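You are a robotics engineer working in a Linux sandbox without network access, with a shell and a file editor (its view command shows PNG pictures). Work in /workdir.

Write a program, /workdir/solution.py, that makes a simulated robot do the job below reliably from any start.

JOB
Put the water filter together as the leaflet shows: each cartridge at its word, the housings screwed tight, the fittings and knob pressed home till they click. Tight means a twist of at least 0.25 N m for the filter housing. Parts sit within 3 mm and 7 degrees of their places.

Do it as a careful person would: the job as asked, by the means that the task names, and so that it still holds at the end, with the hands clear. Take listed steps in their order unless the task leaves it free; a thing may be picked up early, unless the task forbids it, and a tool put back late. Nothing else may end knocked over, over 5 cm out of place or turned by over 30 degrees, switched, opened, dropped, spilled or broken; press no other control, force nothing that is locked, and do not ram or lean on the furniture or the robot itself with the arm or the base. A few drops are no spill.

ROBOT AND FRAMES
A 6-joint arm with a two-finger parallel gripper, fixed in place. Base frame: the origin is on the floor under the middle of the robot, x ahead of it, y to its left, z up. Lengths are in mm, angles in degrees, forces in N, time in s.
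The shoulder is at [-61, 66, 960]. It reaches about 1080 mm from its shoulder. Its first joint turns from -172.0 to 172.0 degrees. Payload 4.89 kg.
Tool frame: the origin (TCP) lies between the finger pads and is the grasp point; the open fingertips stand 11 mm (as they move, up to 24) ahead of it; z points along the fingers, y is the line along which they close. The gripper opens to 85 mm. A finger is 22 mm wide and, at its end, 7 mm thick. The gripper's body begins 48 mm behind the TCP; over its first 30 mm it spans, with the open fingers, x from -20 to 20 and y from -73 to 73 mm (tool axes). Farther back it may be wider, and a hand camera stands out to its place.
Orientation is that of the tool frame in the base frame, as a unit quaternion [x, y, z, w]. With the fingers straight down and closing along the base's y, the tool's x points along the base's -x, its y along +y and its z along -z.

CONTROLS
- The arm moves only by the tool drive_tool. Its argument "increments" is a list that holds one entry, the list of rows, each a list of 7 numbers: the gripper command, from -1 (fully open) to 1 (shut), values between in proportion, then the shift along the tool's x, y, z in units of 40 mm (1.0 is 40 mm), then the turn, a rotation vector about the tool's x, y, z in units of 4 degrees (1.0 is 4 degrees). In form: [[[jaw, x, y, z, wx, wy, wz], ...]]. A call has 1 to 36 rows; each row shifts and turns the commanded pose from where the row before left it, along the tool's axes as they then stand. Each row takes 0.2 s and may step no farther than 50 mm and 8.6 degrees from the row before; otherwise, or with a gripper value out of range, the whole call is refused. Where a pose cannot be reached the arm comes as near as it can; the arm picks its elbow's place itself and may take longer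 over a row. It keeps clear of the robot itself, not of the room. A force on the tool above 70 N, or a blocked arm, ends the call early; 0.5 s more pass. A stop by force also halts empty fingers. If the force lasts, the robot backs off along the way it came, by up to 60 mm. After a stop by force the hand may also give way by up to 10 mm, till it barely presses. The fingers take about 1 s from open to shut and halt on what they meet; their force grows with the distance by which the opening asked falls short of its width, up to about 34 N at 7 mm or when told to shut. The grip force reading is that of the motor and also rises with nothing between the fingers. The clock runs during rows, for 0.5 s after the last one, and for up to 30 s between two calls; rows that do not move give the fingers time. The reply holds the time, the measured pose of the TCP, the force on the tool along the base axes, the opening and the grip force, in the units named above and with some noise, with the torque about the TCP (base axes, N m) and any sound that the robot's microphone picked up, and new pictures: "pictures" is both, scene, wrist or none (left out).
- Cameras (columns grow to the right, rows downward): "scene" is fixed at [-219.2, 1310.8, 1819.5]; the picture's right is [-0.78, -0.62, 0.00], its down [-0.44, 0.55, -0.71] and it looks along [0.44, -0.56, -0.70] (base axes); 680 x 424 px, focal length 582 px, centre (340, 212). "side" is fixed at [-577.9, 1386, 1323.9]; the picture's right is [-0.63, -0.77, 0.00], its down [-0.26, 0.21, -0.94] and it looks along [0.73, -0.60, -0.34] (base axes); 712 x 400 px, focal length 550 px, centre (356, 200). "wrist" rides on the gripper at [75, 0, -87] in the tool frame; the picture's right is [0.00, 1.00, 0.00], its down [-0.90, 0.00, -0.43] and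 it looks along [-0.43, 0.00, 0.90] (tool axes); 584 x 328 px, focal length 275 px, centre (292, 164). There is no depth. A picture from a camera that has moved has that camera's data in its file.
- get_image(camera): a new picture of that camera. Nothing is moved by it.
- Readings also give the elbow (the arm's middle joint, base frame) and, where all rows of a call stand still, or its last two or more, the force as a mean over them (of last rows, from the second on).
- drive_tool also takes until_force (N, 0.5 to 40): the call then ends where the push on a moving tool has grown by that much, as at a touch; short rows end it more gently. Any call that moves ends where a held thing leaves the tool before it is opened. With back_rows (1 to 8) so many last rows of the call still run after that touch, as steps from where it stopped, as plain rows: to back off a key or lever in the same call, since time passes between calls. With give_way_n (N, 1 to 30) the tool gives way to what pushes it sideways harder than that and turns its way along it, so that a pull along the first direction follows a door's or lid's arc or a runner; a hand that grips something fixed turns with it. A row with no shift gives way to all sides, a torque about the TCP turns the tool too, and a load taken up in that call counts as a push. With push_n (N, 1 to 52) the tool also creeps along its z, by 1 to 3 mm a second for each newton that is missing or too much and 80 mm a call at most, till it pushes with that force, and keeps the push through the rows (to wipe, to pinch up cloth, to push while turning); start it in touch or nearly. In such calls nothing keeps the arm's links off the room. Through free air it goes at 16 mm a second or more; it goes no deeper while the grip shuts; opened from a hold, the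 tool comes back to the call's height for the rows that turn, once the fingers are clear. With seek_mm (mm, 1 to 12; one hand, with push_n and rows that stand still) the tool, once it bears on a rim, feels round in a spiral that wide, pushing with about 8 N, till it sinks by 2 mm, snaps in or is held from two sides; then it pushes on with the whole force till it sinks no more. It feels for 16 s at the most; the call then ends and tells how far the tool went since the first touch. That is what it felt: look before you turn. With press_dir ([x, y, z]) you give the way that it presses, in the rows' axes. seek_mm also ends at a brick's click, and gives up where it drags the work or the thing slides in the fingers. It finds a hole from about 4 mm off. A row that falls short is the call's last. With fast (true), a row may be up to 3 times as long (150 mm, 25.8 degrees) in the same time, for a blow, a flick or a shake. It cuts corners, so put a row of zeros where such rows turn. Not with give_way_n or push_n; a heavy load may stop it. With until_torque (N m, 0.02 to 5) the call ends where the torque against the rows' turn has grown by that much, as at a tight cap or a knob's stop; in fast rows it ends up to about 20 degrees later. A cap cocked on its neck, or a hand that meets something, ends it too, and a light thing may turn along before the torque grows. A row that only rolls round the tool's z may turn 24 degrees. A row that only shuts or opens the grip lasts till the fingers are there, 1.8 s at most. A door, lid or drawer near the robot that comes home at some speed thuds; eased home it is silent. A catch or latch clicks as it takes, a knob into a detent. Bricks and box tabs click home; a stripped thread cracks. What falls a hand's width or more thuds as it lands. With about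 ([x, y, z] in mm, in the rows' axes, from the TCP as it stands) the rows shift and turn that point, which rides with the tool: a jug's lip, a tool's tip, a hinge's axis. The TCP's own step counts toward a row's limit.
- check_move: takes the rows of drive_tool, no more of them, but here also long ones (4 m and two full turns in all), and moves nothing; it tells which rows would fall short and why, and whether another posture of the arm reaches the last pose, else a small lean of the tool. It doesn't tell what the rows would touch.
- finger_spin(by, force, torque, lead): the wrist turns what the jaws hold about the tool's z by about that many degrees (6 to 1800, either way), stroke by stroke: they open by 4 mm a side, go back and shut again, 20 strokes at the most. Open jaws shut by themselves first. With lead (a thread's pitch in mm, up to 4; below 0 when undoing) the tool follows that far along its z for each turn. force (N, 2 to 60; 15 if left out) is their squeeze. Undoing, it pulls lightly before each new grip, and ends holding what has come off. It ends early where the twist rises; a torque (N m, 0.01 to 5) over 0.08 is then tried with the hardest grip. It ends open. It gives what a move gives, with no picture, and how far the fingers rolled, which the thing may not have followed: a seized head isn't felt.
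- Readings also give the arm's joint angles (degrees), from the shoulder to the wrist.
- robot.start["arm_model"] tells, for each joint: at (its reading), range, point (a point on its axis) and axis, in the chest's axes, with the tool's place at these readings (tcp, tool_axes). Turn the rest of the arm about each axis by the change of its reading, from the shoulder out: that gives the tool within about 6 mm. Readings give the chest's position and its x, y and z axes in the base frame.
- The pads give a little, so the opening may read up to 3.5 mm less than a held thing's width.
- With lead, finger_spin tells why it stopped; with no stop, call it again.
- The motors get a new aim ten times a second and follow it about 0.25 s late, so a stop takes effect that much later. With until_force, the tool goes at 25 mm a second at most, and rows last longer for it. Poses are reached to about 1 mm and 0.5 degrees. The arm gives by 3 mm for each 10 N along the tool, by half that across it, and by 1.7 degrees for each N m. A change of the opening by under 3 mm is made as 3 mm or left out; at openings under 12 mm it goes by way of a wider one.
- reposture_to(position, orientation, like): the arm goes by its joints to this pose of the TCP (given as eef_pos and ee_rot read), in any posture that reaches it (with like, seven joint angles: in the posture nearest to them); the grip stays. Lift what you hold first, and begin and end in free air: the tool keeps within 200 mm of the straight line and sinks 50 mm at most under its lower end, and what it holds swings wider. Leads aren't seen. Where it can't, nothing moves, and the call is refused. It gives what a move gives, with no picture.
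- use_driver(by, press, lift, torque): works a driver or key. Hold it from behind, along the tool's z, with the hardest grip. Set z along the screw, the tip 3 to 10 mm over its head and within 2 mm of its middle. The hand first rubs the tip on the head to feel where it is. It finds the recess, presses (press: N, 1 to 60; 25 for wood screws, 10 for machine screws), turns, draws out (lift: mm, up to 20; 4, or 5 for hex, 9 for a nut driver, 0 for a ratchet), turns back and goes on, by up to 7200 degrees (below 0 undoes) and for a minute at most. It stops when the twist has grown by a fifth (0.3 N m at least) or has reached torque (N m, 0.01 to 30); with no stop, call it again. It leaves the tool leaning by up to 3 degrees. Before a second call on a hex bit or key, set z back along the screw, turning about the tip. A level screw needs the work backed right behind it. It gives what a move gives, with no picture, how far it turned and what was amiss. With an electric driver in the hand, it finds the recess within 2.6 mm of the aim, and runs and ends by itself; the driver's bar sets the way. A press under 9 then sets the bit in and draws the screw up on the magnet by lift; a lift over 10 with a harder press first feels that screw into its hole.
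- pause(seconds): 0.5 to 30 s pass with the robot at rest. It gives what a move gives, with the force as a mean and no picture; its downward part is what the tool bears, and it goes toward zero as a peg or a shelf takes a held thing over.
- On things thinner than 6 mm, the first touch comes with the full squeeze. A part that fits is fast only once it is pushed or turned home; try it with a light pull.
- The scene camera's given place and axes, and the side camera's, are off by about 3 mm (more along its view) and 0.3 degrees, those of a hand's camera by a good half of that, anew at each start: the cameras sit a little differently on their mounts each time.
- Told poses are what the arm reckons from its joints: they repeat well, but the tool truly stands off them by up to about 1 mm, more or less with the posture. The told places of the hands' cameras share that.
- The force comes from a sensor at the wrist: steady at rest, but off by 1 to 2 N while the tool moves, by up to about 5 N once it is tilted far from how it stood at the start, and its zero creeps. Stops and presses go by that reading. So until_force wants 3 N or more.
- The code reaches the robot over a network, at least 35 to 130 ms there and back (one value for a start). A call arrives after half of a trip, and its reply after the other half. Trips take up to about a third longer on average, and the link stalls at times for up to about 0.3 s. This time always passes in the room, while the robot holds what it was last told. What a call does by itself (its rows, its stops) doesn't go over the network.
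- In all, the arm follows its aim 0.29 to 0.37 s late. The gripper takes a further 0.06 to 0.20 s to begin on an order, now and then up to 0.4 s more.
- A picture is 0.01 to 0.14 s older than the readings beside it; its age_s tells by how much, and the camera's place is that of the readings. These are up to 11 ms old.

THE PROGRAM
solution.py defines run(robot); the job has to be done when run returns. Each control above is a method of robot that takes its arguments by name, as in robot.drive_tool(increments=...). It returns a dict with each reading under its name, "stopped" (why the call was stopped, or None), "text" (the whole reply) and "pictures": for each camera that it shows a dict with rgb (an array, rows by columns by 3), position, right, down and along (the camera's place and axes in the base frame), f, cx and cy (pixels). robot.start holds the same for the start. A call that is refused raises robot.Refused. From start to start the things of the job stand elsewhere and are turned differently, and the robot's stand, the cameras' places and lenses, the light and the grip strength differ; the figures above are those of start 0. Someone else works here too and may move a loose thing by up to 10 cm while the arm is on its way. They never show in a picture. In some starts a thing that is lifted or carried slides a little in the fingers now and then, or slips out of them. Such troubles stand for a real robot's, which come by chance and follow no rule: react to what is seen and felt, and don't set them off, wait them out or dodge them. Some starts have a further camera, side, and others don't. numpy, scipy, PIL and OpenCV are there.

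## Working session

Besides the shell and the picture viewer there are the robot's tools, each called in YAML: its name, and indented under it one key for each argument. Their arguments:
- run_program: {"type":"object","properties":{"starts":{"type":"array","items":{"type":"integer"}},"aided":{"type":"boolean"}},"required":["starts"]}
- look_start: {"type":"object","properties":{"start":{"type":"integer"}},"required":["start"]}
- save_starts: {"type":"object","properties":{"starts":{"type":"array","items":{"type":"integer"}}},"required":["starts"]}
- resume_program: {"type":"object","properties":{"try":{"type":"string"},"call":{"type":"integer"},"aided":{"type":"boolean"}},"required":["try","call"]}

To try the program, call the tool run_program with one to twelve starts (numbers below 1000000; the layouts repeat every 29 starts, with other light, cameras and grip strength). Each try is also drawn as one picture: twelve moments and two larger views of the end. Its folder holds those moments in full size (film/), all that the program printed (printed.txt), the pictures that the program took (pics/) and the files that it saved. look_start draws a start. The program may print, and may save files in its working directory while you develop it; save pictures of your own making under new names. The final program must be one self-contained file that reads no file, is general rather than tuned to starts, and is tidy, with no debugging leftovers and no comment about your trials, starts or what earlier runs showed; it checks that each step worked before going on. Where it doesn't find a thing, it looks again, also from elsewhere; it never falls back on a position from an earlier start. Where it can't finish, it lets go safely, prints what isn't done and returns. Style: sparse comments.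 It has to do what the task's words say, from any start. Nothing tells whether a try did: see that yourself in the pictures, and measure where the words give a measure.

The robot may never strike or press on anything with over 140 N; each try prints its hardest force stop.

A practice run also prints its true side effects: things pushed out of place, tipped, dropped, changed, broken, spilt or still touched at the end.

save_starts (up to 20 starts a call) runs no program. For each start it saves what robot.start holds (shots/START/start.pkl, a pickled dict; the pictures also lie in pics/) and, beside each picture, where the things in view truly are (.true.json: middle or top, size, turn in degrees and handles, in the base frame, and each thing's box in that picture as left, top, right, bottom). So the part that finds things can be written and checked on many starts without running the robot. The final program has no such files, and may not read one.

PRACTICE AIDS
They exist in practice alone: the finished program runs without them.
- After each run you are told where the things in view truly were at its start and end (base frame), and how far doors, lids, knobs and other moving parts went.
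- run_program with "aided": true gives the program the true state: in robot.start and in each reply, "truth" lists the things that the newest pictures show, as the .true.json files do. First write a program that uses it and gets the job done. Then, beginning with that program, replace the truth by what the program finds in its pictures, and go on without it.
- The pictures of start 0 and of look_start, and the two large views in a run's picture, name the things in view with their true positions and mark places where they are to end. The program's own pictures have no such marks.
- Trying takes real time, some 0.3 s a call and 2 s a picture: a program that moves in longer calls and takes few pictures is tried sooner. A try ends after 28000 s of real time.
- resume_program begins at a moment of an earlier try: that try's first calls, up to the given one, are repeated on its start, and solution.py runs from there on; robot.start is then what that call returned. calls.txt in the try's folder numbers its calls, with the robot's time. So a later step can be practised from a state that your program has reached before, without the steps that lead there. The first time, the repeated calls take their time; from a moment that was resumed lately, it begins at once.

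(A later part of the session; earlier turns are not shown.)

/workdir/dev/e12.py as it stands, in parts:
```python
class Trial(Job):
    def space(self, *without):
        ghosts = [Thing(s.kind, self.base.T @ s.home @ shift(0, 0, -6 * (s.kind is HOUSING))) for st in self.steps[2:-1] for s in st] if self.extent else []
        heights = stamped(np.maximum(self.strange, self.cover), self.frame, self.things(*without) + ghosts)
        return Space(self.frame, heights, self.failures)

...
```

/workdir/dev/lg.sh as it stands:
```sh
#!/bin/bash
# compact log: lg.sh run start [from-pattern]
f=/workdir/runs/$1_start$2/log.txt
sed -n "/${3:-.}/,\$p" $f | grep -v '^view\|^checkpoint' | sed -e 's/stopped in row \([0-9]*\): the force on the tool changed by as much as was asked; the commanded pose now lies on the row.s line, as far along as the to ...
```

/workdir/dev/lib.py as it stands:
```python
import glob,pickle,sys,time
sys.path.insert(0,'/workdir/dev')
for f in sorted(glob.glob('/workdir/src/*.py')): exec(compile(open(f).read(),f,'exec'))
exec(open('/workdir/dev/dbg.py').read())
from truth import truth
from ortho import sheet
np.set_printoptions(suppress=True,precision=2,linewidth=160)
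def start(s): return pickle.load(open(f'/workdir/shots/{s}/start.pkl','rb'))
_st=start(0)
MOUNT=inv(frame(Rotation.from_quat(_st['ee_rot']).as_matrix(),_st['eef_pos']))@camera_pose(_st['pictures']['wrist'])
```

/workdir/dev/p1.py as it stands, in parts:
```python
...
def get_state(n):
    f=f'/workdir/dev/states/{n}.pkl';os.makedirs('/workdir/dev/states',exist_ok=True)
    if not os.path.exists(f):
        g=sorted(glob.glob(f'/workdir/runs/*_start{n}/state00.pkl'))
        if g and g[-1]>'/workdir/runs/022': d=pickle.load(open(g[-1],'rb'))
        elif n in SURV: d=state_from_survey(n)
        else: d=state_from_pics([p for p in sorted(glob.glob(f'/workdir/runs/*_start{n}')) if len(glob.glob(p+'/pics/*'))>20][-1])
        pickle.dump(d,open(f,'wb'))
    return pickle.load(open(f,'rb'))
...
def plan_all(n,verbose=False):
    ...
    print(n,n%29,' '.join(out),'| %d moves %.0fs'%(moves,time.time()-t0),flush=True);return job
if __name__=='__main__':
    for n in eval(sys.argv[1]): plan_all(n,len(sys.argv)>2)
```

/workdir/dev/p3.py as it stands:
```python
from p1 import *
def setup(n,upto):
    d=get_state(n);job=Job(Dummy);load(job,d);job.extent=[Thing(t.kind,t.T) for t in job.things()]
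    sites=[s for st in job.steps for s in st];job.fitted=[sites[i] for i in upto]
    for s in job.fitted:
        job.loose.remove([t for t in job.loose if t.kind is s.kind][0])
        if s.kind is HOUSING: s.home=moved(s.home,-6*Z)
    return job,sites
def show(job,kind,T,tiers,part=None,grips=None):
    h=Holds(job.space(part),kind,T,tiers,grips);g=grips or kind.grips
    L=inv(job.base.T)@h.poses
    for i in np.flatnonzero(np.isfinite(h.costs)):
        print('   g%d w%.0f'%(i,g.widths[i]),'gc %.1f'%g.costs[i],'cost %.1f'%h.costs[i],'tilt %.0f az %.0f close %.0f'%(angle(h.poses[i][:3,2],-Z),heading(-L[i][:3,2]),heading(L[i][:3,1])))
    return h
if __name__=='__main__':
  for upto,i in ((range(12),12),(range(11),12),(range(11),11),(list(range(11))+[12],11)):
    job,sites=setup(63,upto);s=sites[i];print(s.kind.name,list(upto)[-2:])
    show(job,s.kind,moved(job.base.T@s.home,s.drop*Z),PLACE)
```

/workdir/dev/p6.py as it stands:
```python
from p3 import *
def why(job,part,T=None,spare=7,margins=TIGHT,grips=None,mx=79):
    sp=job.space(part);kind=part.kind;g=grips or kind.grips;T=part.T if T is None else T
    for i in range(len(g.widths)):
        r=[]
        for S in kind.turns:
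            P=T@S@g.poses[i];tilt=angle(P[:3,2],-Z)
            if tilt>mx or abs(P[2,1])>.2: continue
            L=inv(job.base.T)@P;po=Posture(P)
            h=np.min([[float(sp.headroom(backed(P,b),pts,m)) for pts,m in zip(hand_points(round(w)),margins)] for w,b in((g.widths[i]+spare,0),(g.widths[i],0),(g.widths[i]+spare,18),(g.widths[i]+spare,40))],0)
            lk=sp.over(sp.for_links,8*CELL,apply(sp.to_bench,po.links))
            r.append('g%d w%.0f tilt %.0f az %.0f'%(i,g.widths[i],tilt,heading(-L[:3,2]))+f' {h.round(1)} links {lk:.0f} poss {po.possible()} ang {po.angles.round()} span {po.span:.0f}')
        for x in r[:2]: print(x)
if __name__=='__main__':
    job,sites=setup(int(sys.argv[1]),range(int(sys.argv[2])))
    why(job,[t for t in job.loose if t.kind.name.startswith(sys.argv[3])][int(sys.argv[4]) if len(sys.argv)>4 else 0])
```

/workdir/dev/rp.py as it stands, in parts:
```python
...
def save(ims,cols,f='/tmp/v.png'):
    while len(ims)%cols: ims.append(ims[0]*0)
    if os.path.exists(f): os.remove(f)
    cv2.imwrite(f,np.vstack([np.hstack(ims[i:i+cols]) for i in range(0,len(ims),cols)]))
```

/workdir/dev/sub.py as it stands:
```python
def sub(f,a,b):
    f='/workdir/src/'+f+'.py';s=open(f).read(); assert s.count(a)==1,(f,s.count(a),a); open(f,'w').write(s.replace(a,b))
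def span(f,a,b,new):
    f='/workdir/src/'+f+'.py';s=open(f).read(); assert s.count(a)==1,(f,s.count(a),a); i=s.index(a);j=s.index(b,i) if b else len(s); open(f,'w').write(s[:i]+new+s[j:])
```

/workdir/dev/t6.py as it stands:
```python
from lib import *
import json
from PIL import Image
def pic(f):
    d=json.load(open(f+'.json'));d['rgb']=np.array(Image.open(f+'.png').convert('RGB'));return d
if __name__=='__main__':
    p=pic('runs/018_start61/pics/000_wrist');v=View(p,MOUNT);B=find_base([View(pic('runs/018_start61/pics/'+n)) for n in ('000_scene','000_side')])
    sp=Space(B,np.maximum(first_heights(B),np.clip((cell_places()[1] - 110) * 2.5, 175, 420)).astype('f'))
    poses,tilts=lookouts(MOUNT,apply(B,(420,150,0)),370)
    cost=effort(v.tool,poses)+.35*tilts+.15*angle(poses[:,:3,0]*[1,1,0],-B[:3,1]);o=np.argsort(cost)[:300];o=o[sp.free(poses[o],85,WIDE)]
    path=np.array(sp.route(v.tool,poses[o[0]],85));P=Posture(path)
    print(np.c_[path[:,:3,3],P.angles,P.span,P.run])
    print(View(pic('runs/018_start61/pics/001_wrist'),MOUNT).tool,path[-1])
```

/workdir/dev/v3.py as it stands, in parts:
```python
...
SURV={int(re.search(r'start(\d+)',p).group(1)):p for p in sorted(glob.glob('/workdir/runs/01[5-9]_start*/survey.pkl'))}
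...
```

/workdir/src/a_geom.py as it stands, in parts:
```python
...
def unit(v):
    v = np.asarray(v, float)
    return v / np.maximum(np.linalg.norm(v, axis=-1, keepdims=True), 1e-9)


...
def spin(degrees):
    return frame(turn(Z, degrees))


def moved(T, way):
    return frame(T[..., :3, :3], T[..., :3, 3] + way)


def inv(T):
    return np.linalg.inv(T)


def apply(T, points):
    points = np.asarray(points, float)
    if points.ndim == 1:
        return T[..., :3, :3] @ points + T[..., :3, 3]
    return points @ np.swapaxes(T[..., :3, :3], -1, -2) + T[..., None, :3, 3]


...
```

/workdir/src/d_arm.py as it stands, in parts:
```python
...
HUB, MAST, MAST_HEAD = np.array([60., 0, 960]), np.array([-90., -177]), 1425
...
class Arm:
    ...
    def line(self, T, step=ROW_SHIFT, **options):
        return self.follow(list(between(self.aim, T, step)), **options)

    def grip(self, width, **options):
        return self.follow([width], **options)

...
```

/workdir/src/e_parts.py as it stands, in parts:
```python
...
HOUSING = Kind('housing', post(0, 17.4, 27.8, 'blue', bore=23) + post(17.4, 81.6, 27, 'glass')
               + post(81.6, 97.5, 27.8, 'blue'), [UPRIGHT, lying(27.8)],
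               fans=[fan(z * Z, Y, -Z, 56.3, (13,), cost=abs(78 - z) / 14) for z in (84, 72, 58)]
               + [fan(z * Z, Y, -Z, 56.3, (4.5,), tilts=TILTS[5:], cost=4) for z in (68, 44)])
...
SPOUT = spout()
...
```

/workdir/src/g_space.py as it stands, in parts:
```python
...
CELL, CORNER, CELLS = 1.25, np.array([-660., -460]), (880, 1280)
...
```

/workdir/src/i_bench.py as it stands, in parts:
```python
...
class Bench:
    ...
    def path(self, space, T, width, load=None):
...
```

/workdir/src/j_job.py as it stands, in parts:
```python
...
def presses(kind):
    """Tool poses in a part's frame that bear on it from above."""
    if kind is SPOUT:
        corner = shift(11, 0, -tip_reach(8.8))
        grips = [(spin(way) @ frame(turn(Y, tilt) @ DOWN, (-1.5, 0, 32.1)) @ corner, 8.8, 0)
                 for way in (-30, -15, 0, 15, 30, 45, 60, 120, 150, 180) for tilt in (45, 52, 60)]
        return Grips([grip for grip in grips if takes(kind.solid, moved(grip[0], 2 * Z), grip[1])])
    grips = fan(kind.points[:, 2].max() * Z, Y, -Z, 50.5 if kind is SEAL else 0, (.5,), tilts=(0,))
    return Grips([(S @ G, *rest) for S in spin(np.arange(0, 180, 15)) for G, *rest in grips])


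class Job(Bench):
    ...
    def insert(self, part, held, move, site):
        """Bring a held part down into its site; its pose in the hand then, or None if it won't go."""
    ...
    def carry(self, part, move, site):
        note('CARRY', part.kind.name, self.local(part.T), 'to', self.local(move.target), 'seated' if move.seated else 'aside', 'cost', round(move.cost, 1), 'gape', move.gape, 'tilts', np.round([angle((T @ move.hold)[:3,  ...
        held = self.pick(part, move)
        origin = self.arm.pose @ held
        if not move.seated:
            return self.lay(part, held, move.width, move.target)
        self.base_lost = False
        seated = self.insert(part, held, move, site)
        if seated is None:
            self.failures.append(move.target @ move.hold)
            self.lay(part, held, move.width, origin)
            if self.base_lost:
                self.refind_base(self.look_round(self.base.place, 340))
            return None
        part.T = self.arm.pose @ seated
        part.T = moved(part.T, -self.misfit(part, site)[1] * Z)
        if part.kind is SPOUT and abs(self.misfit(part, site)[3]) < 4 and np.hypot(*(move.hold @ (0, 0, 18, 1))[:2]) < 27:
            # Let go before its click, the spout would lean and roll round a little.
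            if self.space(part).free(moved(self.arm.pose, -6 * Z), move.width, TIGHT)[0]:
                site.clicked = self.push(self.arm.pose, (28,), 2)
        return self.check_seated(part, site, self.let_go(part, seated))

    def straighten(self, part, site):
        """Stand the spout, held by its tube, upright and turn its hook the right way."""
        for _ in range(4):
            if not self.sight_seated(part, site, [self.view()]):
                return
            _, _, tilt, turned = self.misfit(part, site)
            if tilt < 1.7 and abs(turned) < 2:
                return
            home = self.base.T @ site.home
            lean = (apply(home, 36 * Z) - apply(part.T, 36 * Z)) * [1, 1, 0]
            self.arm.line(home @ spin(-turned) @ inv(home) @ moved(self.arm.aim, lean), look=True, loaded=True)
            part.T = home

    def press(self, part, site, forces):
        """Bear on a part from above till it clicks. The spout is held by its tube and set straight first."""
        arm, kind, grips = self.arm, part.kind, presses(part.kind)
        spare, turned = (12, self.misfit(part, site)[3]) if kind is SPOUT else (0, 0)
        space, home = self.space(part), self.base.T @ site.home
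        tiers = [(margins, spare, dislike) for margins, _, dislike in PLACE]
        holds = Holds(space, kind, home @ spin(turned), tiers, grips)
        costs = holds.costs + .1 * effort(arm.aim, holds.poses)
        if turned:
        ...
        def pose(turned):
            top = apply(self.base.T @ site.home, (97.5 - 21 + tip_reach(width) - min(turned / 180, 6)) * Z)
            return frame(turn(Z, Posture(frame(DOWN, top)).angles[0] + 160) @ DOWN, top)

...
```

run_program:
  starts: [63,66,68,69,73,81,84]

```text
start 63: the program ran to its end; ended at 158 s after 44 calls; force stops 0; side effects: none; picture: runs/026_start63/film.png
truly, at the start (base frame, mm): filter base middle [442.0, -525.0, 767.0], turned 179.0 degrees; housing seal middle [491.0, -374.0, 755.0], turned 176.0 degrees; silt cartridge middle [649.0, -652.0, 783.0], turned 141.0 degrees; housing seal middle [403.0, -368.0, 755.0], turned 176.0 degrees; carbon cartridge middle [626.0, -362.0, 783.0], turned 174.0 degrees; housing seal middle [315.0, -362.0, 755.0], turned 176.0 degrees; mineral cartridge middle [668.0, -544.0, 783.0], turned 29.0 degrees; link tube middle [76.0, -579.0, 763.0], turned 167.0 degrees; link tube middle [169.0, -704.0, 763.0], turned 110.0 degrees; filter housing middle [731.0, -385.0, 768.0], turned 137.0 degrees; filter housing middle [768.0, -548.0, 768.0], turned 123.0 degrees; filter housing middle [755.0, -695.0, 768.0], turned -120.0 degrees; inlet elbow middle [123.0, -548.0, 748.0], turned 5.0 degrees; drain stopper middle [236.0, -694.0, 748.0], turned -166.0 degrees; pressure gauge middle [360.0, -680.0, 758.0], turned -143.0 degrees; filter spout middle [91.0, -473.0, 755.0], turned 10.0 degrees
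truly, at the end (base frame, mm): filter base middle [442.0, -525.0, 767.0], turned 179.0 degrees; housing seal middle [491.0, -374.0, 755.0], turned 176.0 degrees; silt cartridge middle [649.0, -652.0, 783.0], turned 141.0 degrees; housing seal middle [403.0, -368.0, 755.0], turned 176.0 degrees; carbon cartridge middle [626.0, -362.0, 783.0], turned 174.0 degrees; housing seal middle [315.0, -362.0, 755.0], turned 176.0 degrees; mineral cartridge middle [668.0, -544.0, 783.0], turned 29.0 degrees; link tube middle [76.0, -579.0, 763.0], turned 167.0 degrees; link tube middle [169.0, -704.0, 763.0], turned 110.0 degrees; filter housing middle [731.0, -385.0, 768.0], turned 137.0 degrees; filter housing middle [768.0, -548.0, 768.0], turned 123.0 degrees; filter housing middle [755.0, -695.0, 768.0], turned -120.0 degrees; inlet elbow middle [123.0, -548.0, 748.0], turned 5.0 degrees; drain stopper middle [236.0, -694.0, 748.0], turned -166.0 degrees; pressure gauge middle [360.0, -680.0, 758.0], turned -143.0 degrees; filter spout middle [312.0, -461.0, 832.0], turned 179.0 degrees

start 66: the program ran to its end; ended at 136 s after 39 calls; force stops 0; side effects: none; picture: runs/026_start66/film.png
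truly, at the start (base frame, mm): filter base middle [509.0, -579.0, 767.0], turned 180.0 degrees; housing seal middle [607.0, -431.0, 755.0], turned 174.0 degrees; silt cartridge middle [587.0, -725.0, 783.0], turned 23.0 degrees; housing seal middle [520.0, -422.0, 755.0], turned 174.0 degrees; carbon cartridge middle [732.0, -484.0, 783.0], turned 63.0 degrees; housing seal middle [432.0, -413.0, 755.0], turned 174.0 degrees; mineral cartridge middle [702.0, -596.0, 783.0], turned -162.0 degrees; link tube middle [114.0, -544.0, 763.0], turned 117.0 degrees; link tube middle [306.0, -721.0, 763.0], turned -127.0 degrees; filter housing middle [820.0, -436.0, 768.0], turned -111.0 degrees; filter housing middle [811.0, -563.0, 768.0], turned -87.0 degrees; filter housing middle [733.0, -703.0, 768.0], turned 53.0 degrees; inlet elbow middle [412.0, -700.0, 748.0], turned 41.0 degrees; drain stopper middle [136.0, -490.0, 748.0], turned -29.0 degrees; pressure gauge middle [127.0, -704.0, 758.0], turned 58.0 degrees; filter spout middle [329.0, -455.0, 749.0], turned -69.0 degrees
truly, at the end (base frame, mm): filter base middle [509.0, -579.0, 767.0], turned 180.0 degrees; housing seal middle [607.0, -431.0, 755.0], turned 174.0 degrees; silt cartridge middle [587.0, -725.0, 783.0], turned 23.0 degrees; housing seal middle [520.0, -422.0, 755.0], turned 174.0 degrees; carbon cartridge middle [732.0, -484.0, 783.0], turned 63.0 degrees; housing seal middle [432.0, -413.0, 755.0], turned 174.0 degrees; mineral cartridge middle [702.0, -596.0, 783.0], turned -162.0 degrees; link tube middle [114.0, -544.0, 763.0], turned 117.0 degrees; link tube middle [306.0, -721.0, 763.0], turned -127.0 degrees; filter housing middle [820.0, -436.0, 768.0], turned -111.0 degrees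; filter housing middle [811.0, -563.0, 768.0], turned -87.0 degrees; filter housing middle [733.0, -703.0, 768.0], turned 53.0 degrees; inlet elbow middle [412.0, -700.0, 748.0], turned 41.0 degrees; drain stopper middle [136.0, -490.0, 748.0], turned -29.0 degrees; pressure gauge middle [127.0, -704.0, 758.0], turned 58.0 degrees; filter spout middle [378.0, -518.0, 832.0], turned 180.0 degrees

start 68: the program ran to its end; ended at 130 s after 36 calls; force stops 0; side effects: none; picture: runs/026_start68/film.png
truly, at the start (base frame, mm): filter base middle [394.0, -457.0, 767.0], turned 178.0 degrees; housing seal middle [526.0, -311.0, 755.0], turned -174.0 degrees; silt cartridge middle [627.0, -593.0, 783.0], turned -150.0 degrees; housing seal middle [438.0, -320.0, 755.0], turned -174.0 degrees; carbon cartridge middle [603.0, -425.0, 783.0], turned -78.0 degrees; housing seal middle [351.0, -329.0, 755.0], turned -174.0 degrees; mineral cartridge middle [545.0, -578.0, 783.0], turned 180.0 degrees; link tube middle [44.0, -382.0, 763.0], turned -86.0 degrees; link tube middle [184.0, -629.0, 763.0], turned -128.0 degrees; filter housing middle [684.0, -345.0, 768.0], turned 7.0 degrees; filter housing middle [732.0, -466.0, 768.0], turned 152.0 degrees; filter housing middle [713.0, -610.0, 768.0], turned -90.0 degrees; inlet elbow middle [140.0, -292.0, 748.0], turned -47.0 degrees; drain stopper middle [242.0, -276.0, 748.0], turned -150.0 degrees; pressure gauge middle [74.0, -514.0, 758.0], turned -42.0 degrees; filter spout middle [337.0, -586.0, 749.0], turned -56.0 degrees
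truly, at the end (base frame, mm): filter base middle [394.0, -457.0, 767.0], turned 178.0 degrees; housing seal middle [526.0, -311.0, 755.0], turned -174.0 degrees; silt cartridge middle [627.0, -593.0, 783.0], turned -150.0 degrees; housing seal middle [438.0, -320.0, 755.0], turned -174.0 degrees; carbon cartridge middle [603.0, -425.0, 783.0], turned -78.0 degrees; housing seal middle [351.0, -329.0, 755.0], turned -174.0 degrees; mineral cartridge middle [545.0, -578.0, 783.0], turned 180.0 degrees; link tube middle [44.0, -382.0, 763.0], turned -86.0 degrees; link tube middle [184.0, -629.0, 763.0], turned -128.0 degrees; filter housing middle [684.0, -345.0, 768.0], turned 7.0 degrees; filter housing middle [732.0, -466.0, 768.0], turned 152.0 degrees; filter housing middle [713.0, -610.0, 768.0], turned -90.0 degrees; inlet elbow middle [140.0, -292.0, 748.0], turned -47.0 degrees; drain stopper middle [242.0, -276.0, 748.0], turned -150.0 degrees; pressure gauge middle [74.0, -514.0, 758.0], turned -42.0 degrees; filter spout middle [265.0, -392.0, 832.0], turned 178.0 degrees

start 69: the program ran to its end; ended at 121 s after 32 calls; force stops 0; side effects: none; picture: runs/026_start69/film.png
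truly, at the start (base frame, mm): filter base middle [419.0, -520.0, 767.0], turned -175.0 degrees; housing seal middle [480.0, -387.0, 755.0], turned 177.0 degrees; silt cartridge middle [503.0, -660.0, 783.0], turned -104.0 degrees; housing seal middle [392.0, -382.0, 755.0], turned 177.0 degrees; carbon cartridge middle [577.0, -355.0, 783.0], turned 158.0 degrees; housing seal middle [304.0, -377.0, 755.0], turned 177.0 degrees; mineral cartridge middle [654.0, -517.0, 783.0], turned -179.0 degrees; link tube middle [363.0, -647.0, 763.0], turned 66.0 degrees; link tube middle [268.0, -688.0, 763.0], turned -108.0 degrees; filter housing middle [696.0, -448.0, 768.0], turned -5.0 degrees; filter housing middle [637.0, -607.0, 768.0], turned 81.0 degrees; filter housing middle [682.0, -702.0, 768.0], turned -140.0 degrees; inlet elbow middle [124.0, -782.0, 748.0], turned 157.0 degrees; drain stopper middle [311.0, -670.0, 748.0], turned -104.0 degrees; pressure gauge middle [411.0, -655.0, 758.0], turned 1.0 degrees; filter spout middle [152.0, -647.0, 749.0], turned -50.0 degrees
truly, at the end (base frame, mm): filter base middle [419.0, -520.0, 767.0], turned -175.0 degrees; housing seal middle [480.0, -387.0, 755.0], turned 177.0 degrees; silt cartridge middle [503.0, -660.0, 783.0], turned -104.0 degrees; housing seal middle [392.0, -382.0, 755.0], turned 177.0 degrees; carbon cartridge middle [577.0, -355.0, 783.0], turned 158.0 degrees; housing seal middle [304.0, -377.0, 755.0], turned 177.0 degrees; mineral cartridge middle [654.0, -517.0, 783.0], turned -179.0 degrees; link tube middle [363.0, -647.0, 763.0], turned 66.0 degrees; link tube middle [268.0, -688.0, 763.0], turned -108.0 degrees; filter housing middle [696.0, -448.0, 768.0], turned -5.0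 degrees; filter housing middle [637.0, -607.0, 768.0], turned 81.0 degrees; filter housing middle [682.0, -702.0, 768.0], turned -140.0 degrees; inlet elbow middle [124.0, -782.0, 748.0], turned 157.0 degrees; drain stopper middle [311.0, -670.0, 748.0], turned -104.0 degrees; pressure gauge middle [411.0, -655.0, 758.0], turned 1.0 degrees; filter spout middle [281.0, -470.0, 832.0], turned -169.0 degrees

start 73: the program ran to its end; ended at 213 s after 74 calls; force stops 0; side effects: none; picture: runs/026_start73/film.png
truly, at the start (base frame, mm): filter base middle [478.0, 453.0, 767.0], turned -93.0 degrees; housing seal middle [328.0, 559.0, 755.0], turned -97.0 degrees; silt cartridge middle [622.0, 589.0, 783.0], turned -149.0 degrees; housing seal middle [318.0, 472.0, 755.0], turned -97.0 degrees; carbon cartridge middle [399.0, 698.0, 783.0], turned 167.0 degrees; housing seal middle [307.0, 385.0, 755.0], turned -97.0 degrees; mineral cartridge middle [562.0, 676.0, 783.0], turned -127.0 degrees; link tube middle [605.0, 433.0, 763.0], turned 52.0 degrees; link tube middle [714.0, 107.0, 763.0], turned -73.0 degrees; filter housing middle [391.0, 775.0, 768.0], turned -10.0 degrees; filter housing middle [475.0, 747.0, 789.0], turned -90.0 degrees; filter housing middle [680.0, 755.0, 768.0], turned -29.0 degrees; inlet elbow middle [415.0, 45.0, 748.0], turned 147.0 degrees; drain stopper middle [472.0, 108.0, 748.0], turned 169.0 degrees; pressure gauge middle [299.0, 295.0, 758.0], turned 83.0 degrees; filter spout middle [645.0, 242.0, 749.0], turned -141.0 degrees
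truly, at the end (base frame, mm): filter base middle [478.0, 453.0, 767.0], turned -93.0 degrees; housing seal middle [328.0, 559.0, 755.0], turned -97.0 degrees; silt cartridge middle [622.0, 589.0, 783.0], turned -149.0 degrees; housing seal middle [318.0, 472.0, 755.0], turned -97.0 degrees; carbon cartridge middle [399.0, 698.0, 783.0], turned 167.0 degrees; housing seal middle [307.0, 385.0, 755.0], turned -97.0 degrees; mineral cartridge middle [562.0, 676.0, 783.0], turned -127.0 degrees; link tube middle [605.0, 433.0, 763.0], turned 52.0 degrees; link tube middle [714.0, 107.0, 763.0], turned -73.0 degrees; filter housing middle [391.0, 775.0, 768.0], turned -10.0 degrees; filter housing middle [475.0, 747.0, 789.0], turned -90.0 degrees; filter housing middle [680.0, 755.0, 768.0], turned -29.0 degrees; inlet elbow middle [415.0, 45.0, 748.0], turned 147.0 degrees; drain stopper middle [472.0, 108.0, 748.0], turned 169.0 degrees; pressure gauge middle [299.0, 295.0, 758.0], turned 83.0 degrees; filter spout middle [411.0, 325.0, 832.0], turned -93.0 degrees

start 81: the program ran to its end; ended at 146 s after 41 calls; force stops 0; side effects: none; picture: runs/026_start81/film.png
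truly, at the start (base frame, mm): filter base middle [410.0, -527.0, 767.0], turned -180.0 degrees; housing seal middle [503.0, -387.0, 755.0], turned -177.0 degrees; silt cartridge middle [682.0, -694.0, 783.0], turned -171.0 degrees; housing seal middle [415.0, -391.0, 755.0], turned -177.0 degrees; carbon cartridge middle [620.0, -397.0, 783.0], turned -31.0 degrees; housing seal middle [327.0, -395.0, 755.0], turned -177.0 degrees; mineral cartridge middle [582.0, -658.0, 783.0], turned 158.0 degrees; link tube middle [388.0, -664.0, 763.0], turned -115.0 degrees; link tube middle [50.0, -583.0, 763.0], turned -39.0 degrees; filter housing middle [719.0, -408.0, 768.0], turned 109.0 degrees; filter housing middle [674.0, -527.0, 768.0], turned 167.0 degrees; filter housing middle [681.0, -618.0, 789.0], turned 178.0 degrees; inlet elbow middle [283.0, -665.0, 748.0], turned -106.0 degrees; drain stopper middle [180.0, -694.0, 748.0], turned 83.0 degrees; pressure gauge middle [254.0, -351.0, 758.0], turned 166.0 degrees; filter spout middle [123.0, -363.0, 749.0], turned 139.0 degrees
truly, at the end (base frame, mm): filter base middle [410.0, -527.0, 767.0], turned 180.0 degrees; housing seal middle [503.0, -387.0, 755.0], turned -177.0 degrees; silt cartridge middle [682.0, -694.0, 783.0], turned -171.0 degrees; housing seal middle [415.0, -391.0, 755.0], turned -177.0 degrees; carbon cartridge middle [620.0, -397.0, 783.0], turned -31.0 degrees; housing seal middle [327.0, -395.0, 755.0], turned -177.0 degrees; mineral cartridge middle [582.0, -658.0, 783.0], turned 158.0 degrees; link tube middle [388.0, -664.0, 763.0], turned -115.0 degrees; link tube middle [50.0, -583.0, 763.0], turned -39.0 degrees; filter housing middle [719.0, -408.0, 768.0], turned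 109.0 degrees; filter housing middle [674.0, -527.0, 768.0], turned 167.0 degrees; filter housing middle [681.0, -618.0, 789.0], turned 178.0 degrees; inlet elbow middle [283.0, -665.0, 748.0], turned -106.0 degrees; drain stopper middle [180.0, -694.0, 748.0], turned 83.0 degrees; pressure gauge middle [254.0, -351.0, 758.0], turned 166.0 degrees; filter spout middle [279.0, -466.0, 832.0], turned 180.0 degrees

start 84: the program ran to its end; ended at 147 s after 41 calls; force stops 0; side effects: none; picture: runs/026_start84/film.png
truly, at the start (base frame, mm): filter base middle [415.0, 519.0, 767.0], turned -89.0 degrees; housing seal middle [261.0, 631.0, 755.0], turned -91.0 degrees; silt cartridge middle [537.0, 699.0, 783.0], turned -116.0 degrees; housing seal middle [260.0, 543.0, 755.0], turned -91.0 degrees; carbon cartridge middle [304.0, 729.0, 783.0], turned -86.0 degrees; housing seal middle [258.0, 455.0, 755.0], turned -91.0 degrees; mineral cartridge middle [545.0, 608.0, 783.0], turned -94.0 degrees; link tube middle [491.0, 166.0, 763.0], turned -125.0 degrees; link tube middle [249.0, 351.0, 763.0], turned 91.0 degrees; filter housing middle [266.0, 815.0, 789.0], turned -109.0 degrees; filter housing middle [433.0, 839.0, 768.0], turned -76.0 degrees; filter housing middle [575.0, 799.0, 768.0], turned -131.0 degrees; inlet elbow middle [572.0, 530.0, 748.0], turned -156.0 degrees; drain stopper middle [581.0, 334.0, 748.0], turned 155.0 degrees; pressure gauge middle [561.0, 452.0, 758.0], turned -122.0 degrees; filter spout middle [288.0, 240.0, 749.0], turned -168.0 degrees
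truly, at the end (base frame, mm): filter base middle [415.0, 519.0, 767.0], turned -89.0 degrees; housing seal middle [261.0, 631.0, 755.0], turned -91.0 degrees; silt cartridge middle [537.0, 699.0, 783.0], turned -116.0 degrees; housing seal middle [260.0, 543.0, 755.0], turned -91.0 degrees; carbon cartridge middle [304.0, 729.0, 783.0], turned -86.0 degrees; housing seal middle [258.0, 455.0, 755.0], turned -91.0 degrees; mineral cartridge middle [545.0, 608.0, 783.0], turned -94.0 degrees; link tube middle [491.0, 166.0, 763.0], turned -125.0 degrees; link tube middle [249.0, 351.0, 763.0], turned 91.0 degrees; filter housing middle [266.0, 815.0, 789.0], turned -109.0 degrees; filter housing middle [433.0, 839.0, 768.0], turned -76.0 degrees; filter housing middle [575.0, 799.0, 768.0], turned -131.0 degrees; inlet elbow middle [572.0, 530.0, 748.0], turned -156.0 degrees; drain stopper middle [581.0, 334.0, 748.0], turned 155.0 degrees; pressure gauge middle [561.0, 452.0, 758.0], turned -122.0 degrees; filter spout middle [356.0, 387.0, 832.0], turned -90.0 degrees
```

```bash
cd /workdir; for s in 63 66 68 69 73 81 84; do echo == $s; W=110 dev/lg.sh 026 $s 'CARRY' | grep '^in \|^seated\|^press\|^DONE\|^END\|^feel\|SLID\|^CARRY' | sed 's/^CARRY.* to /TO /' | tail -n 16| tr '\n' '|'; echo; done
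```

```text
== 63
TO ([345.9, -98.7, 12.3]), tilt, 94.1, yaw, 90.0) |load spout 0.34 [-0.2 0.1 -0.1][-0.1 0.1 -0.2] slid 0.64 [-0.2 -0.2 -7.8][-0.4 6.2 -0.5] SLID|TO ([130., -42., 28.]), tilt, 0.0, yaw, 90.0) seate|in 2.4 F@10 [0.2 0.4 1.8] []|seated spout 0.49 3 [0.9 1.1 6.9 69.4]|TO ([130., -42., 28.]), tilt, 0.0, yaw, -0.0) seated|in 0.1 None [-0.2 0.4 0. ] []|press 28 [-0.7 -0.5 -4.5] None [-4. 5.4 23.9] [heard: snap]|seated spout 0.6 3 [0.1 1. 0.4 1.1]|DONE spout 153.7|
== 66
TO ([130., -42., 28.]), tilt, 0.0, yaw, -45.0) se|feel 9.9 sunk 3.1 [-2.71 0.09 -0.05]|in 1.8 F@3 [-0.7 0.9 1.2] []|seated spout 0.49 3 [0.8 1.1 5.7 -43.5]|TO ([130., -42., 28.]), tilt, 0.0, yaw, 0.0) seated|in 0.9 None [-0.5 0.7 3. ] []|press 28 [0. -0.1 -3. ] None [-0.8 7.9 24. ] [heard: snap]|seated spout 0.61 3 [0.1 1. 0.6 0. ]|DONE spout 131.7|
== 68
TO ([130., -42., 28.]), tilt, 0.0, yaw, 45.0) seat|in 0.8 None [0.8 0.5 3.5] []|seated spout 0.53 3 [0.9 1.1 6.5 46.4]|TO ([130., -42., 28.]), tilt, 0.0, yaw, 0.0) seated |in 0.7 None [0.6 0.8 2.8] []|press 28 [-0.2 0.2 -2.8] F@9 [-2.1 1.3 -2.8] [heard: snap]|seated spout 0.54 3 [0.2 1. 1. 0.2]|DONE spout 124.8|
== 69
TO ([130., -42., 28.]), tilt, 0.0, yaw, -0.0) seat|in 0.2 None [0.4 1.5 3.6] []|seated spout 0.51 3 [0.7 1.2 6. -2.8]|seated spout 0.52 1 [0.2 1. 0.8 -8.3]|seated spout 0.46 1 [0.1 1. 0.2 -0.6]|press 26 [-2.2 -1. 4.1] F@9 [-1.8 -3.6 1.9] [heard: snap]|seated spout 0.56 3 [0.1 0.9 0.6 6.7]|
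== 73
feel 9.9 sunk 0.3 [-3.76 -3.87 10.78]|feel 9.9 sunk 0.5 [-5. -5.24 14.17]|feel 9.3 sunk 0.5 [-4.05 -4.32 11.91]|feel 8.6 sunk 3.1 [-0.52 -0.92 1.13]|in 0.9 F@3 [-0.3 0.1 1.7] []|seated spout 0.57 3 [0.8 1.1 6.8 46.9]|TO ([130., -42., 28.]), tilt, 0.0, yaw, -0.0) seated|in 0.5 None [0. 0.1 2.5] []|seated spout 0.63 3 [0.8 1.1 6.2 -4.7]|seated spout 0.47 1 [0.3 1. 2.1 -10.3]|seated spout 0.59 1 [0.7 1.3 3.6 6.6]|seated spout 0.58 1 [0.7 1.2 3.7 0.1]|seated spout 0.57 1 [0.1 1.1 1.1 0.4]|press 26 [-0.2 1. 4.4] F@8 [0.5 0.2 1. ] [heard: snap]|seated spout 0.6 3 [0.2 1. 0.5 -0.8]|DONE spout 206.7|
== 81
TO ([-55.6, 134.4, 0. ]), tilt, 0.0, yaw, 75.0) asid|TO ([292. , -187.2, 12.3]), tilt, 94.1, yaw, 135.|TO ([130., -42., 28.]), tilt, 0.0, yaw, 0.0) seat|in 1.0 F@10 [-0.1 -0.2 1.7] []|press 28 [-0.2 0.2 -1.9] F@10 [0.8 2.6 3.5] [heard: snap]|seated spout 0.58 3 [0. 0.9 0.6 -0. ]|DONE spout 140.9|
== 84
TO ([312. , -177.2, 12.3]), tilt, 94.1, yaw, 135.0|TO ([130., -42., 28.]), tilt, 0.0, yaw, -0.0) sea|in 0.8 F@10 [0.3 0.1 1.2] []|seated spout 0.55 3 [0.8 1.1 6.5 8.8]|seated spout 0.56 1 [0.9 1.3 5.5 9.2]|seated spout 0.57 1 [0.1 1. 2.1 -1.1]|seated spout 0.66 1 [0.3 1.2 1.4 -0. ]|press 26 [-0.2 0.5 3.7] F@9 [-1.2 -1. -0.3] [heard: snap]|seated spout 0.54 3 [0.1 1. 0.7 -1.1]|DONE spout 142.6|
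```

```bash
cd /workdir/dev; cat > /tmp/ed.py <<'E'
import sys; sys.path.insert(0,'/workdir/dev')
from sub import *
span('j_job','    def straighten(','    def press(self','')
span('j_job','''        if kind is SPOUT:
            arm.line(moved(pose, lift), 5, until_force=6)''','        clicked = self.push','''        if kind is SPOUT:
            along_pads = unit(np.cross(pose[:3, 1], Z))
            lean = along_pads * (along_pads @ (apply(part.T, 38 * Z) - apply(home, 38 * Z)))
            arm.line(moved(pose, lift + lean), 5, until_force=6)
            arm.grip(0, loaded=True)
            pose, part.T = home @ spin(-turned) @ inv(home) @ pose, home
        arm.line(moved(pose, lift), 20, loaded=kind is SPOUT)
''')
E
python /tmp/ed.py; python - <<'E'
from v3 import *
print({k:k%29 for k in SURV})
E
ls -d ../runs/0{15,16,17,18,20}* | sed 's/.*start//' | sort -n | uniq | awk '{printf "%s(%s) ",$1,$1%29}'
```

```text
{29: 0, 30: 1, 33: 4, 35: 6, 36: 7, 38: 9, 41: 12, 43: 14, 45: 16, 49: 20, 50: 21, 54: 25, 56: 27}
29(0) 30(1) 33(4) 35(6) 36(7) 38(9) 41(12) 43(14) 45(16) 49(20) 50(21) 54(25) 56(27) 60(2) 61(3) 63(5) 66(8) 68(10) 69(11) 71(13) 73(15) 75(17) 76(18) 77(19) 80(22) 81(23) 82(24) 84(26) 
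```

```bash
cd /workdir/dev; rm -f states/*.pkl; export OMP_NUM_THREADS=1; (timeout 3000 python p1.py "[29,30,33,35,36,38,41,43,45,49,50,54,56]" > /tmp/pa.txt 2>&1 &); (timeout 3000 python p1.py "[60,61,63,66,68,69,71,73,75,80,81,82,84]" > /tmp/pb.txt 2>&1 &); sleep 570; cat /tmp/pa.txt /tmp/pb.txt | cut -c1-330
```

```text
29 0 hous>table(11,29/29,w56) stop>table(16,9/9,w16,4s) elbo>port(17,37/52,w33) spou>table(15,4/4,w9,8s) spou(7,56/38,w9)NOPATH | 20 moves 35s
30 1 hous>table(10,10/9,w56,5s) stop(13,29/60,w16) elbo>table(26,0/0,w36,6s) elbo>port(15,45/45,w33) spou>table(14,4/4,w9,5s) | 20 moves 32s
33 4 hous(16,35/70,w56) stop>table(18,14/14,w16) elbo>table(22,0/0,w33) elbo>port(16,30/59,w33) spou>port(14,34/59,w9) | 20 moves 20s
35 6 hous(4,19/70,w56)NOPATH stop(15,37/52,w16) elbo>port(17,30/59,w33) | 17 moves 17s
36 7 stop>table(16,0/0,w16) elbo>port(16,37/52,w33) spou>port(13,42/52,w9) | 19 moves 22s
38 9 hous>table(16,15/21,w56) elbo>table(27,15/15,w36,5s) elbo>port(16,45/45,w33) spou>port(14,24/69,w9) | 20 moves 22s
41 12 hous>table(11,15/15,w56) elbo>table(23,0/0,w33) elbo>port(16,38/52,w33) spou>port(15,24/70,w9) | 20 moves 20s
43 14 FAIL housing
45 16 hous>table(13,30/29,w56) FAIL housing
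49 20 stop>table(16,0/0,w16) elbo>table(22,15/14,w33) elbo>port(15,45/44,w33) spou>table(14,4/4,w9) | 20 moves 20s
odd 50 spout [(np.float64(0.4827787680452093), array([ 177.2 , -203.68,    8.05]))]
50 21 hous>table(10,14/15,w56,5s) FAIL housing
60 2 link>table(10,14/14,w11) stop>table(20,9/10,w16,7s) elbo>table(24,10/9,w33,6s) elbo>port(17,37/52,w33) spou>table(19,4/4,w9,6s) | 21 moves 42s
/workdir/runs/020_start61 [('rack', 0.41), ('mine', 0.44)]
61 3 stop>table(14,0/0,w16) DRAG elbo [ 8. 44.  0.] DRAG elbo [23. 39.  0.] DRAG elbo [-23. -39.   0.] DRAG elbo [23. 39.  0.] DRAG elbo [-23. -39.   0.] DRAG elbo [23. 39.  0.] DRAG elbo [-23. -39.   0.] DRAG elbo [23. 39.  0.] DRAG elbo [-23. -39.   0.] DRAG elbo [23. 39.  0.] LOOP spou(13,49/44,w9) | 26 moves 422s
63 5 hous>table(10,15/14,w56) hous>table(14,33/59,w56,6s) link(15,45/44,w42) stop>table(18,0/0,w28) elbo>table(26,0/0,w13) elbo>port(15,51/37,w33) spou>table(19,4/4,w9) | 22 moves 28s
66 8 hous(16,35/70,w56) hous>table(10,20/20,w56,6s) stop>table(17,29/29,w16) elbo>table(23,9/9,w33) elbo>port(17,37/52,w33) spou>port(13,34/60,w9) | 21 moves 22s
```

```bash
cd /workdir/dev; sleep 200; tail -n +13 /tmp/pa.txt | cut -c1-300; tail -n +6 /tmp/pb.txt | cut -c1-300; cat p4.py | head -30
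```

```text
54 25 hous>table(14,15/0,w56) FAIL housing
odd 56 spout [(np.float64(0.32219129636699984), array([152.9 , -10.2 ,  26.91]))]
56 27 spou>table(10,33/10,w9) hous>table(9,0/0,w56,5s) elbo>table(22,0/0,w33) elbo>port(16,45/44,w33) spou(14,24/69,w9) | 20 moves 20s
68 10 hous>table(9,14/14,w56,4s) elbo>table(26,14/14,w36,5s) elbo>port(15,52/37,w33) spou>port(14,34/60,w9) | 20 moves 23s
69 11 stop>table(13,15/15,w16) elbo>table(26,14/14,w36,5s) elbo>port(15,45/44,w33) | 19 moves 20s
/workdir/runs/020_start71 []
71 13 hous>table(22,33/14,w56) hous>table(12,14/15,w56) stop>table(13,0/0,w16) elbo>table(24,0/0,w33) elbo>port(17,38/52,w33) | 21 moves 23s
73 15 elbo>port(20,29/59,w33) spou>table(15,4/4,w9) | 18 moves 13s
odd /workdir/runs/020_start75 spout []
/workdir/runs/020_start75 [('rack', 0.44), ('mine', 0.45), ('knob', 0.35)]
75 17 seal(15,0/0,w6) hous>table(22,29/0,w56,5s) link>table(9,0/0,w11) stop>table(23,15/15,w16) stop(14,29/60,w16) elbo>table(23,14/15,w33,5s) elbo>port(16,37/52,w33) FAIL knob
from p6 import *
job,sites=setup(61,range(12));s=sites[12]
part=[t for t in job.loose if t.kind is ELBOW][0];part.T=moved(part.T,np.array([8,44,0]))
pl=job.planner(part);c=pl.start.picks.costs;print([(int(i),int(c[i])) for i in np.flatnonzero(np.isfinite(c))])
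goal=Stop(pl.space,ELBOW,job.base.T@s.home,s);print(np.flatnonzero(np.isfinite(goal.places.costs)))
t=time.time();print(pl.cheapest(goal),time.time()-t)
for (x,y),stops in zip(free_spots(pl.space,ELBOW,pl.kit),pl.bench_stops()):
    print(x,y,len(stops),[float((c+st.places.costs).min().round()) for st in stops],[float((st.picks.costs+goal.places.costs).min().round()) for st in stops],time.time()-t)
i=c.argmin();P=pl.start.picks.poses[i];po=Posture(moved(P,np.outer(range(0,200,20),Z)));print(po.angles,po.span,po.run,po.possible())
```

```bash
cd /workdir/dev; cat p6.py | head -30; cat > p9.py <<'E'
from p1 import *
def draw(job,k=.9):
    H=job.space().heights; x0,y0=((np.array([-480,-300])-CORNER)/CELL).astype(int); x1,y1=((np.array([520,400])-CORNER)/CELL).astype(int)
    im=cv2.applyColorMap(np.clip(H[y0:y1,x0:x1]*1.7,0,255).astype(np.uint8),cv2.COLORMAP_TURBO)
    hub=apply(inv(job.frame),HUB); c=((hub[:2]-CORNER)/CELL-[x0,y0]).astype(int)
    for r in (300,800,900): cv2.circle(im,tuple(c),int(r/CELL),(255,255,255),1)
    return cv2.resize(im[::-1],None,fx=k,fy=k,interpolation=cv2.INTER_AREA)
if __name__=='__main__':
    import rp
    ims=[]
    for n in eval(sys.argv[1]):
        job=plan_all(n); im=draw(job,.75).copy(); cv2.putText(im,str(n),(3,14),0,.5,(0,255,255),1); ims.append(im)
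        print('hub',apply(inv(job.frame),HUB).round(),[(t.kind.name[:4],apply(inv(job.frame),t.place).round().tolist(),round(float(np.hypot(*(t.place-HUB)[:2])))) for t in job.loose if t.kind is HOUSING])
    rp.save(ims,2)
E
OMP_NUM_THREADS=1 python p9.py "[43,45,50,54]"; tail -n +13 /tmp/pb.txt | cut -c1-300
```

```text
from p3 import *
def why(job,part,T=None,spare=7,margins=TIGHT,grips=None,mx=79):
    sp=job.space(part);kind=part.kind;g=grips or kind.grips;T=part.T if T is None else T
    for i in range(len(g.widths)):
        r=[]
        for S in kind.turns:
            P=T@S@g.poses[i];tilt=angle(P[:3,2],-Z)
            if tilt>mx or abs(P[2,1])>.2: continue
            L=inv(job.base.T)@P;po=Posture(P)
            h=np.min([[float(sp.headroom(backed(P,b),pts,m)) for pts,m in zip(hand_points(round(w)),margins)] for w,b in((g.widths[i]+spare,0),(g.widths[i],0),(g.widths[i]+spare,18),(g.widths[i]+spare,40))],0)
            lk=sp.over(sp.for_links,8*CELL,apply(sp.to_bench,po.links))
            r.append('g%d w%.0f tilt %.0f az %.0f'%(i,g.widths[i],tilt,heading(-L[:3,2]))+f' {h.round(1)} links {lk:.0f} poss {po.possible()} ang {po.angles.round()} span {po.span:.0f}')
        for x in r[:2]: print(x)
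if __name__=='__main__':
    job,sites=setup(int(sys.argv[1]),range(int(sys.argv[2])))
    why(job,[t for t in job.loose if t.kind.name.startswith(sys.argv[3])][int(sys.argv[4]) if len(sys.argv)>4 else 0])
43 14 FAIL housing
hub [ 466. -554.  220.] [('hous', [-308.0, 145.0, 28.0], 1043)]
45 16 hous>table(13,30/29,w56) FAIL housing
hub [ 488. -456.  220.] [('hous', [-305.0, 201.0, 28.0], 1030)]
50 21 hous>table(10,14/15,w56) FAIL housing
hub [ 500. -527.  220.] [('hous', [-310.0, 161.0, 28.0], 1063)]
54 25 hous>table(14,15/0,w56) FAIL housing
hub [ 413. -597.  220.] [('hous', [-287.0, 181.0, 28.0], 1046)]
75 17 seal(15,0/0,w6) hous>table(22,29/0,w56,5s) link>table(9,0/0,w11) stop>table(23,15/15,w16) stop(14,29/60,w16) elbo>table(23,14/15,w33,5s) elbo>port(16,37/52,w33) FAIL knob
/workdir/runs/020_start80 [('rack', 0.48), ('spou', 0.48)]
80 22 hous>table(21,21/14,w56) stop>table(18,0/0,w28) elbo>table(31,0/0,w33,7s) elbo>table(24,19/19,w33) elbo>port(17,37/51,w33) spou>port(14,34/59,w9) | 22 moves 26s
```

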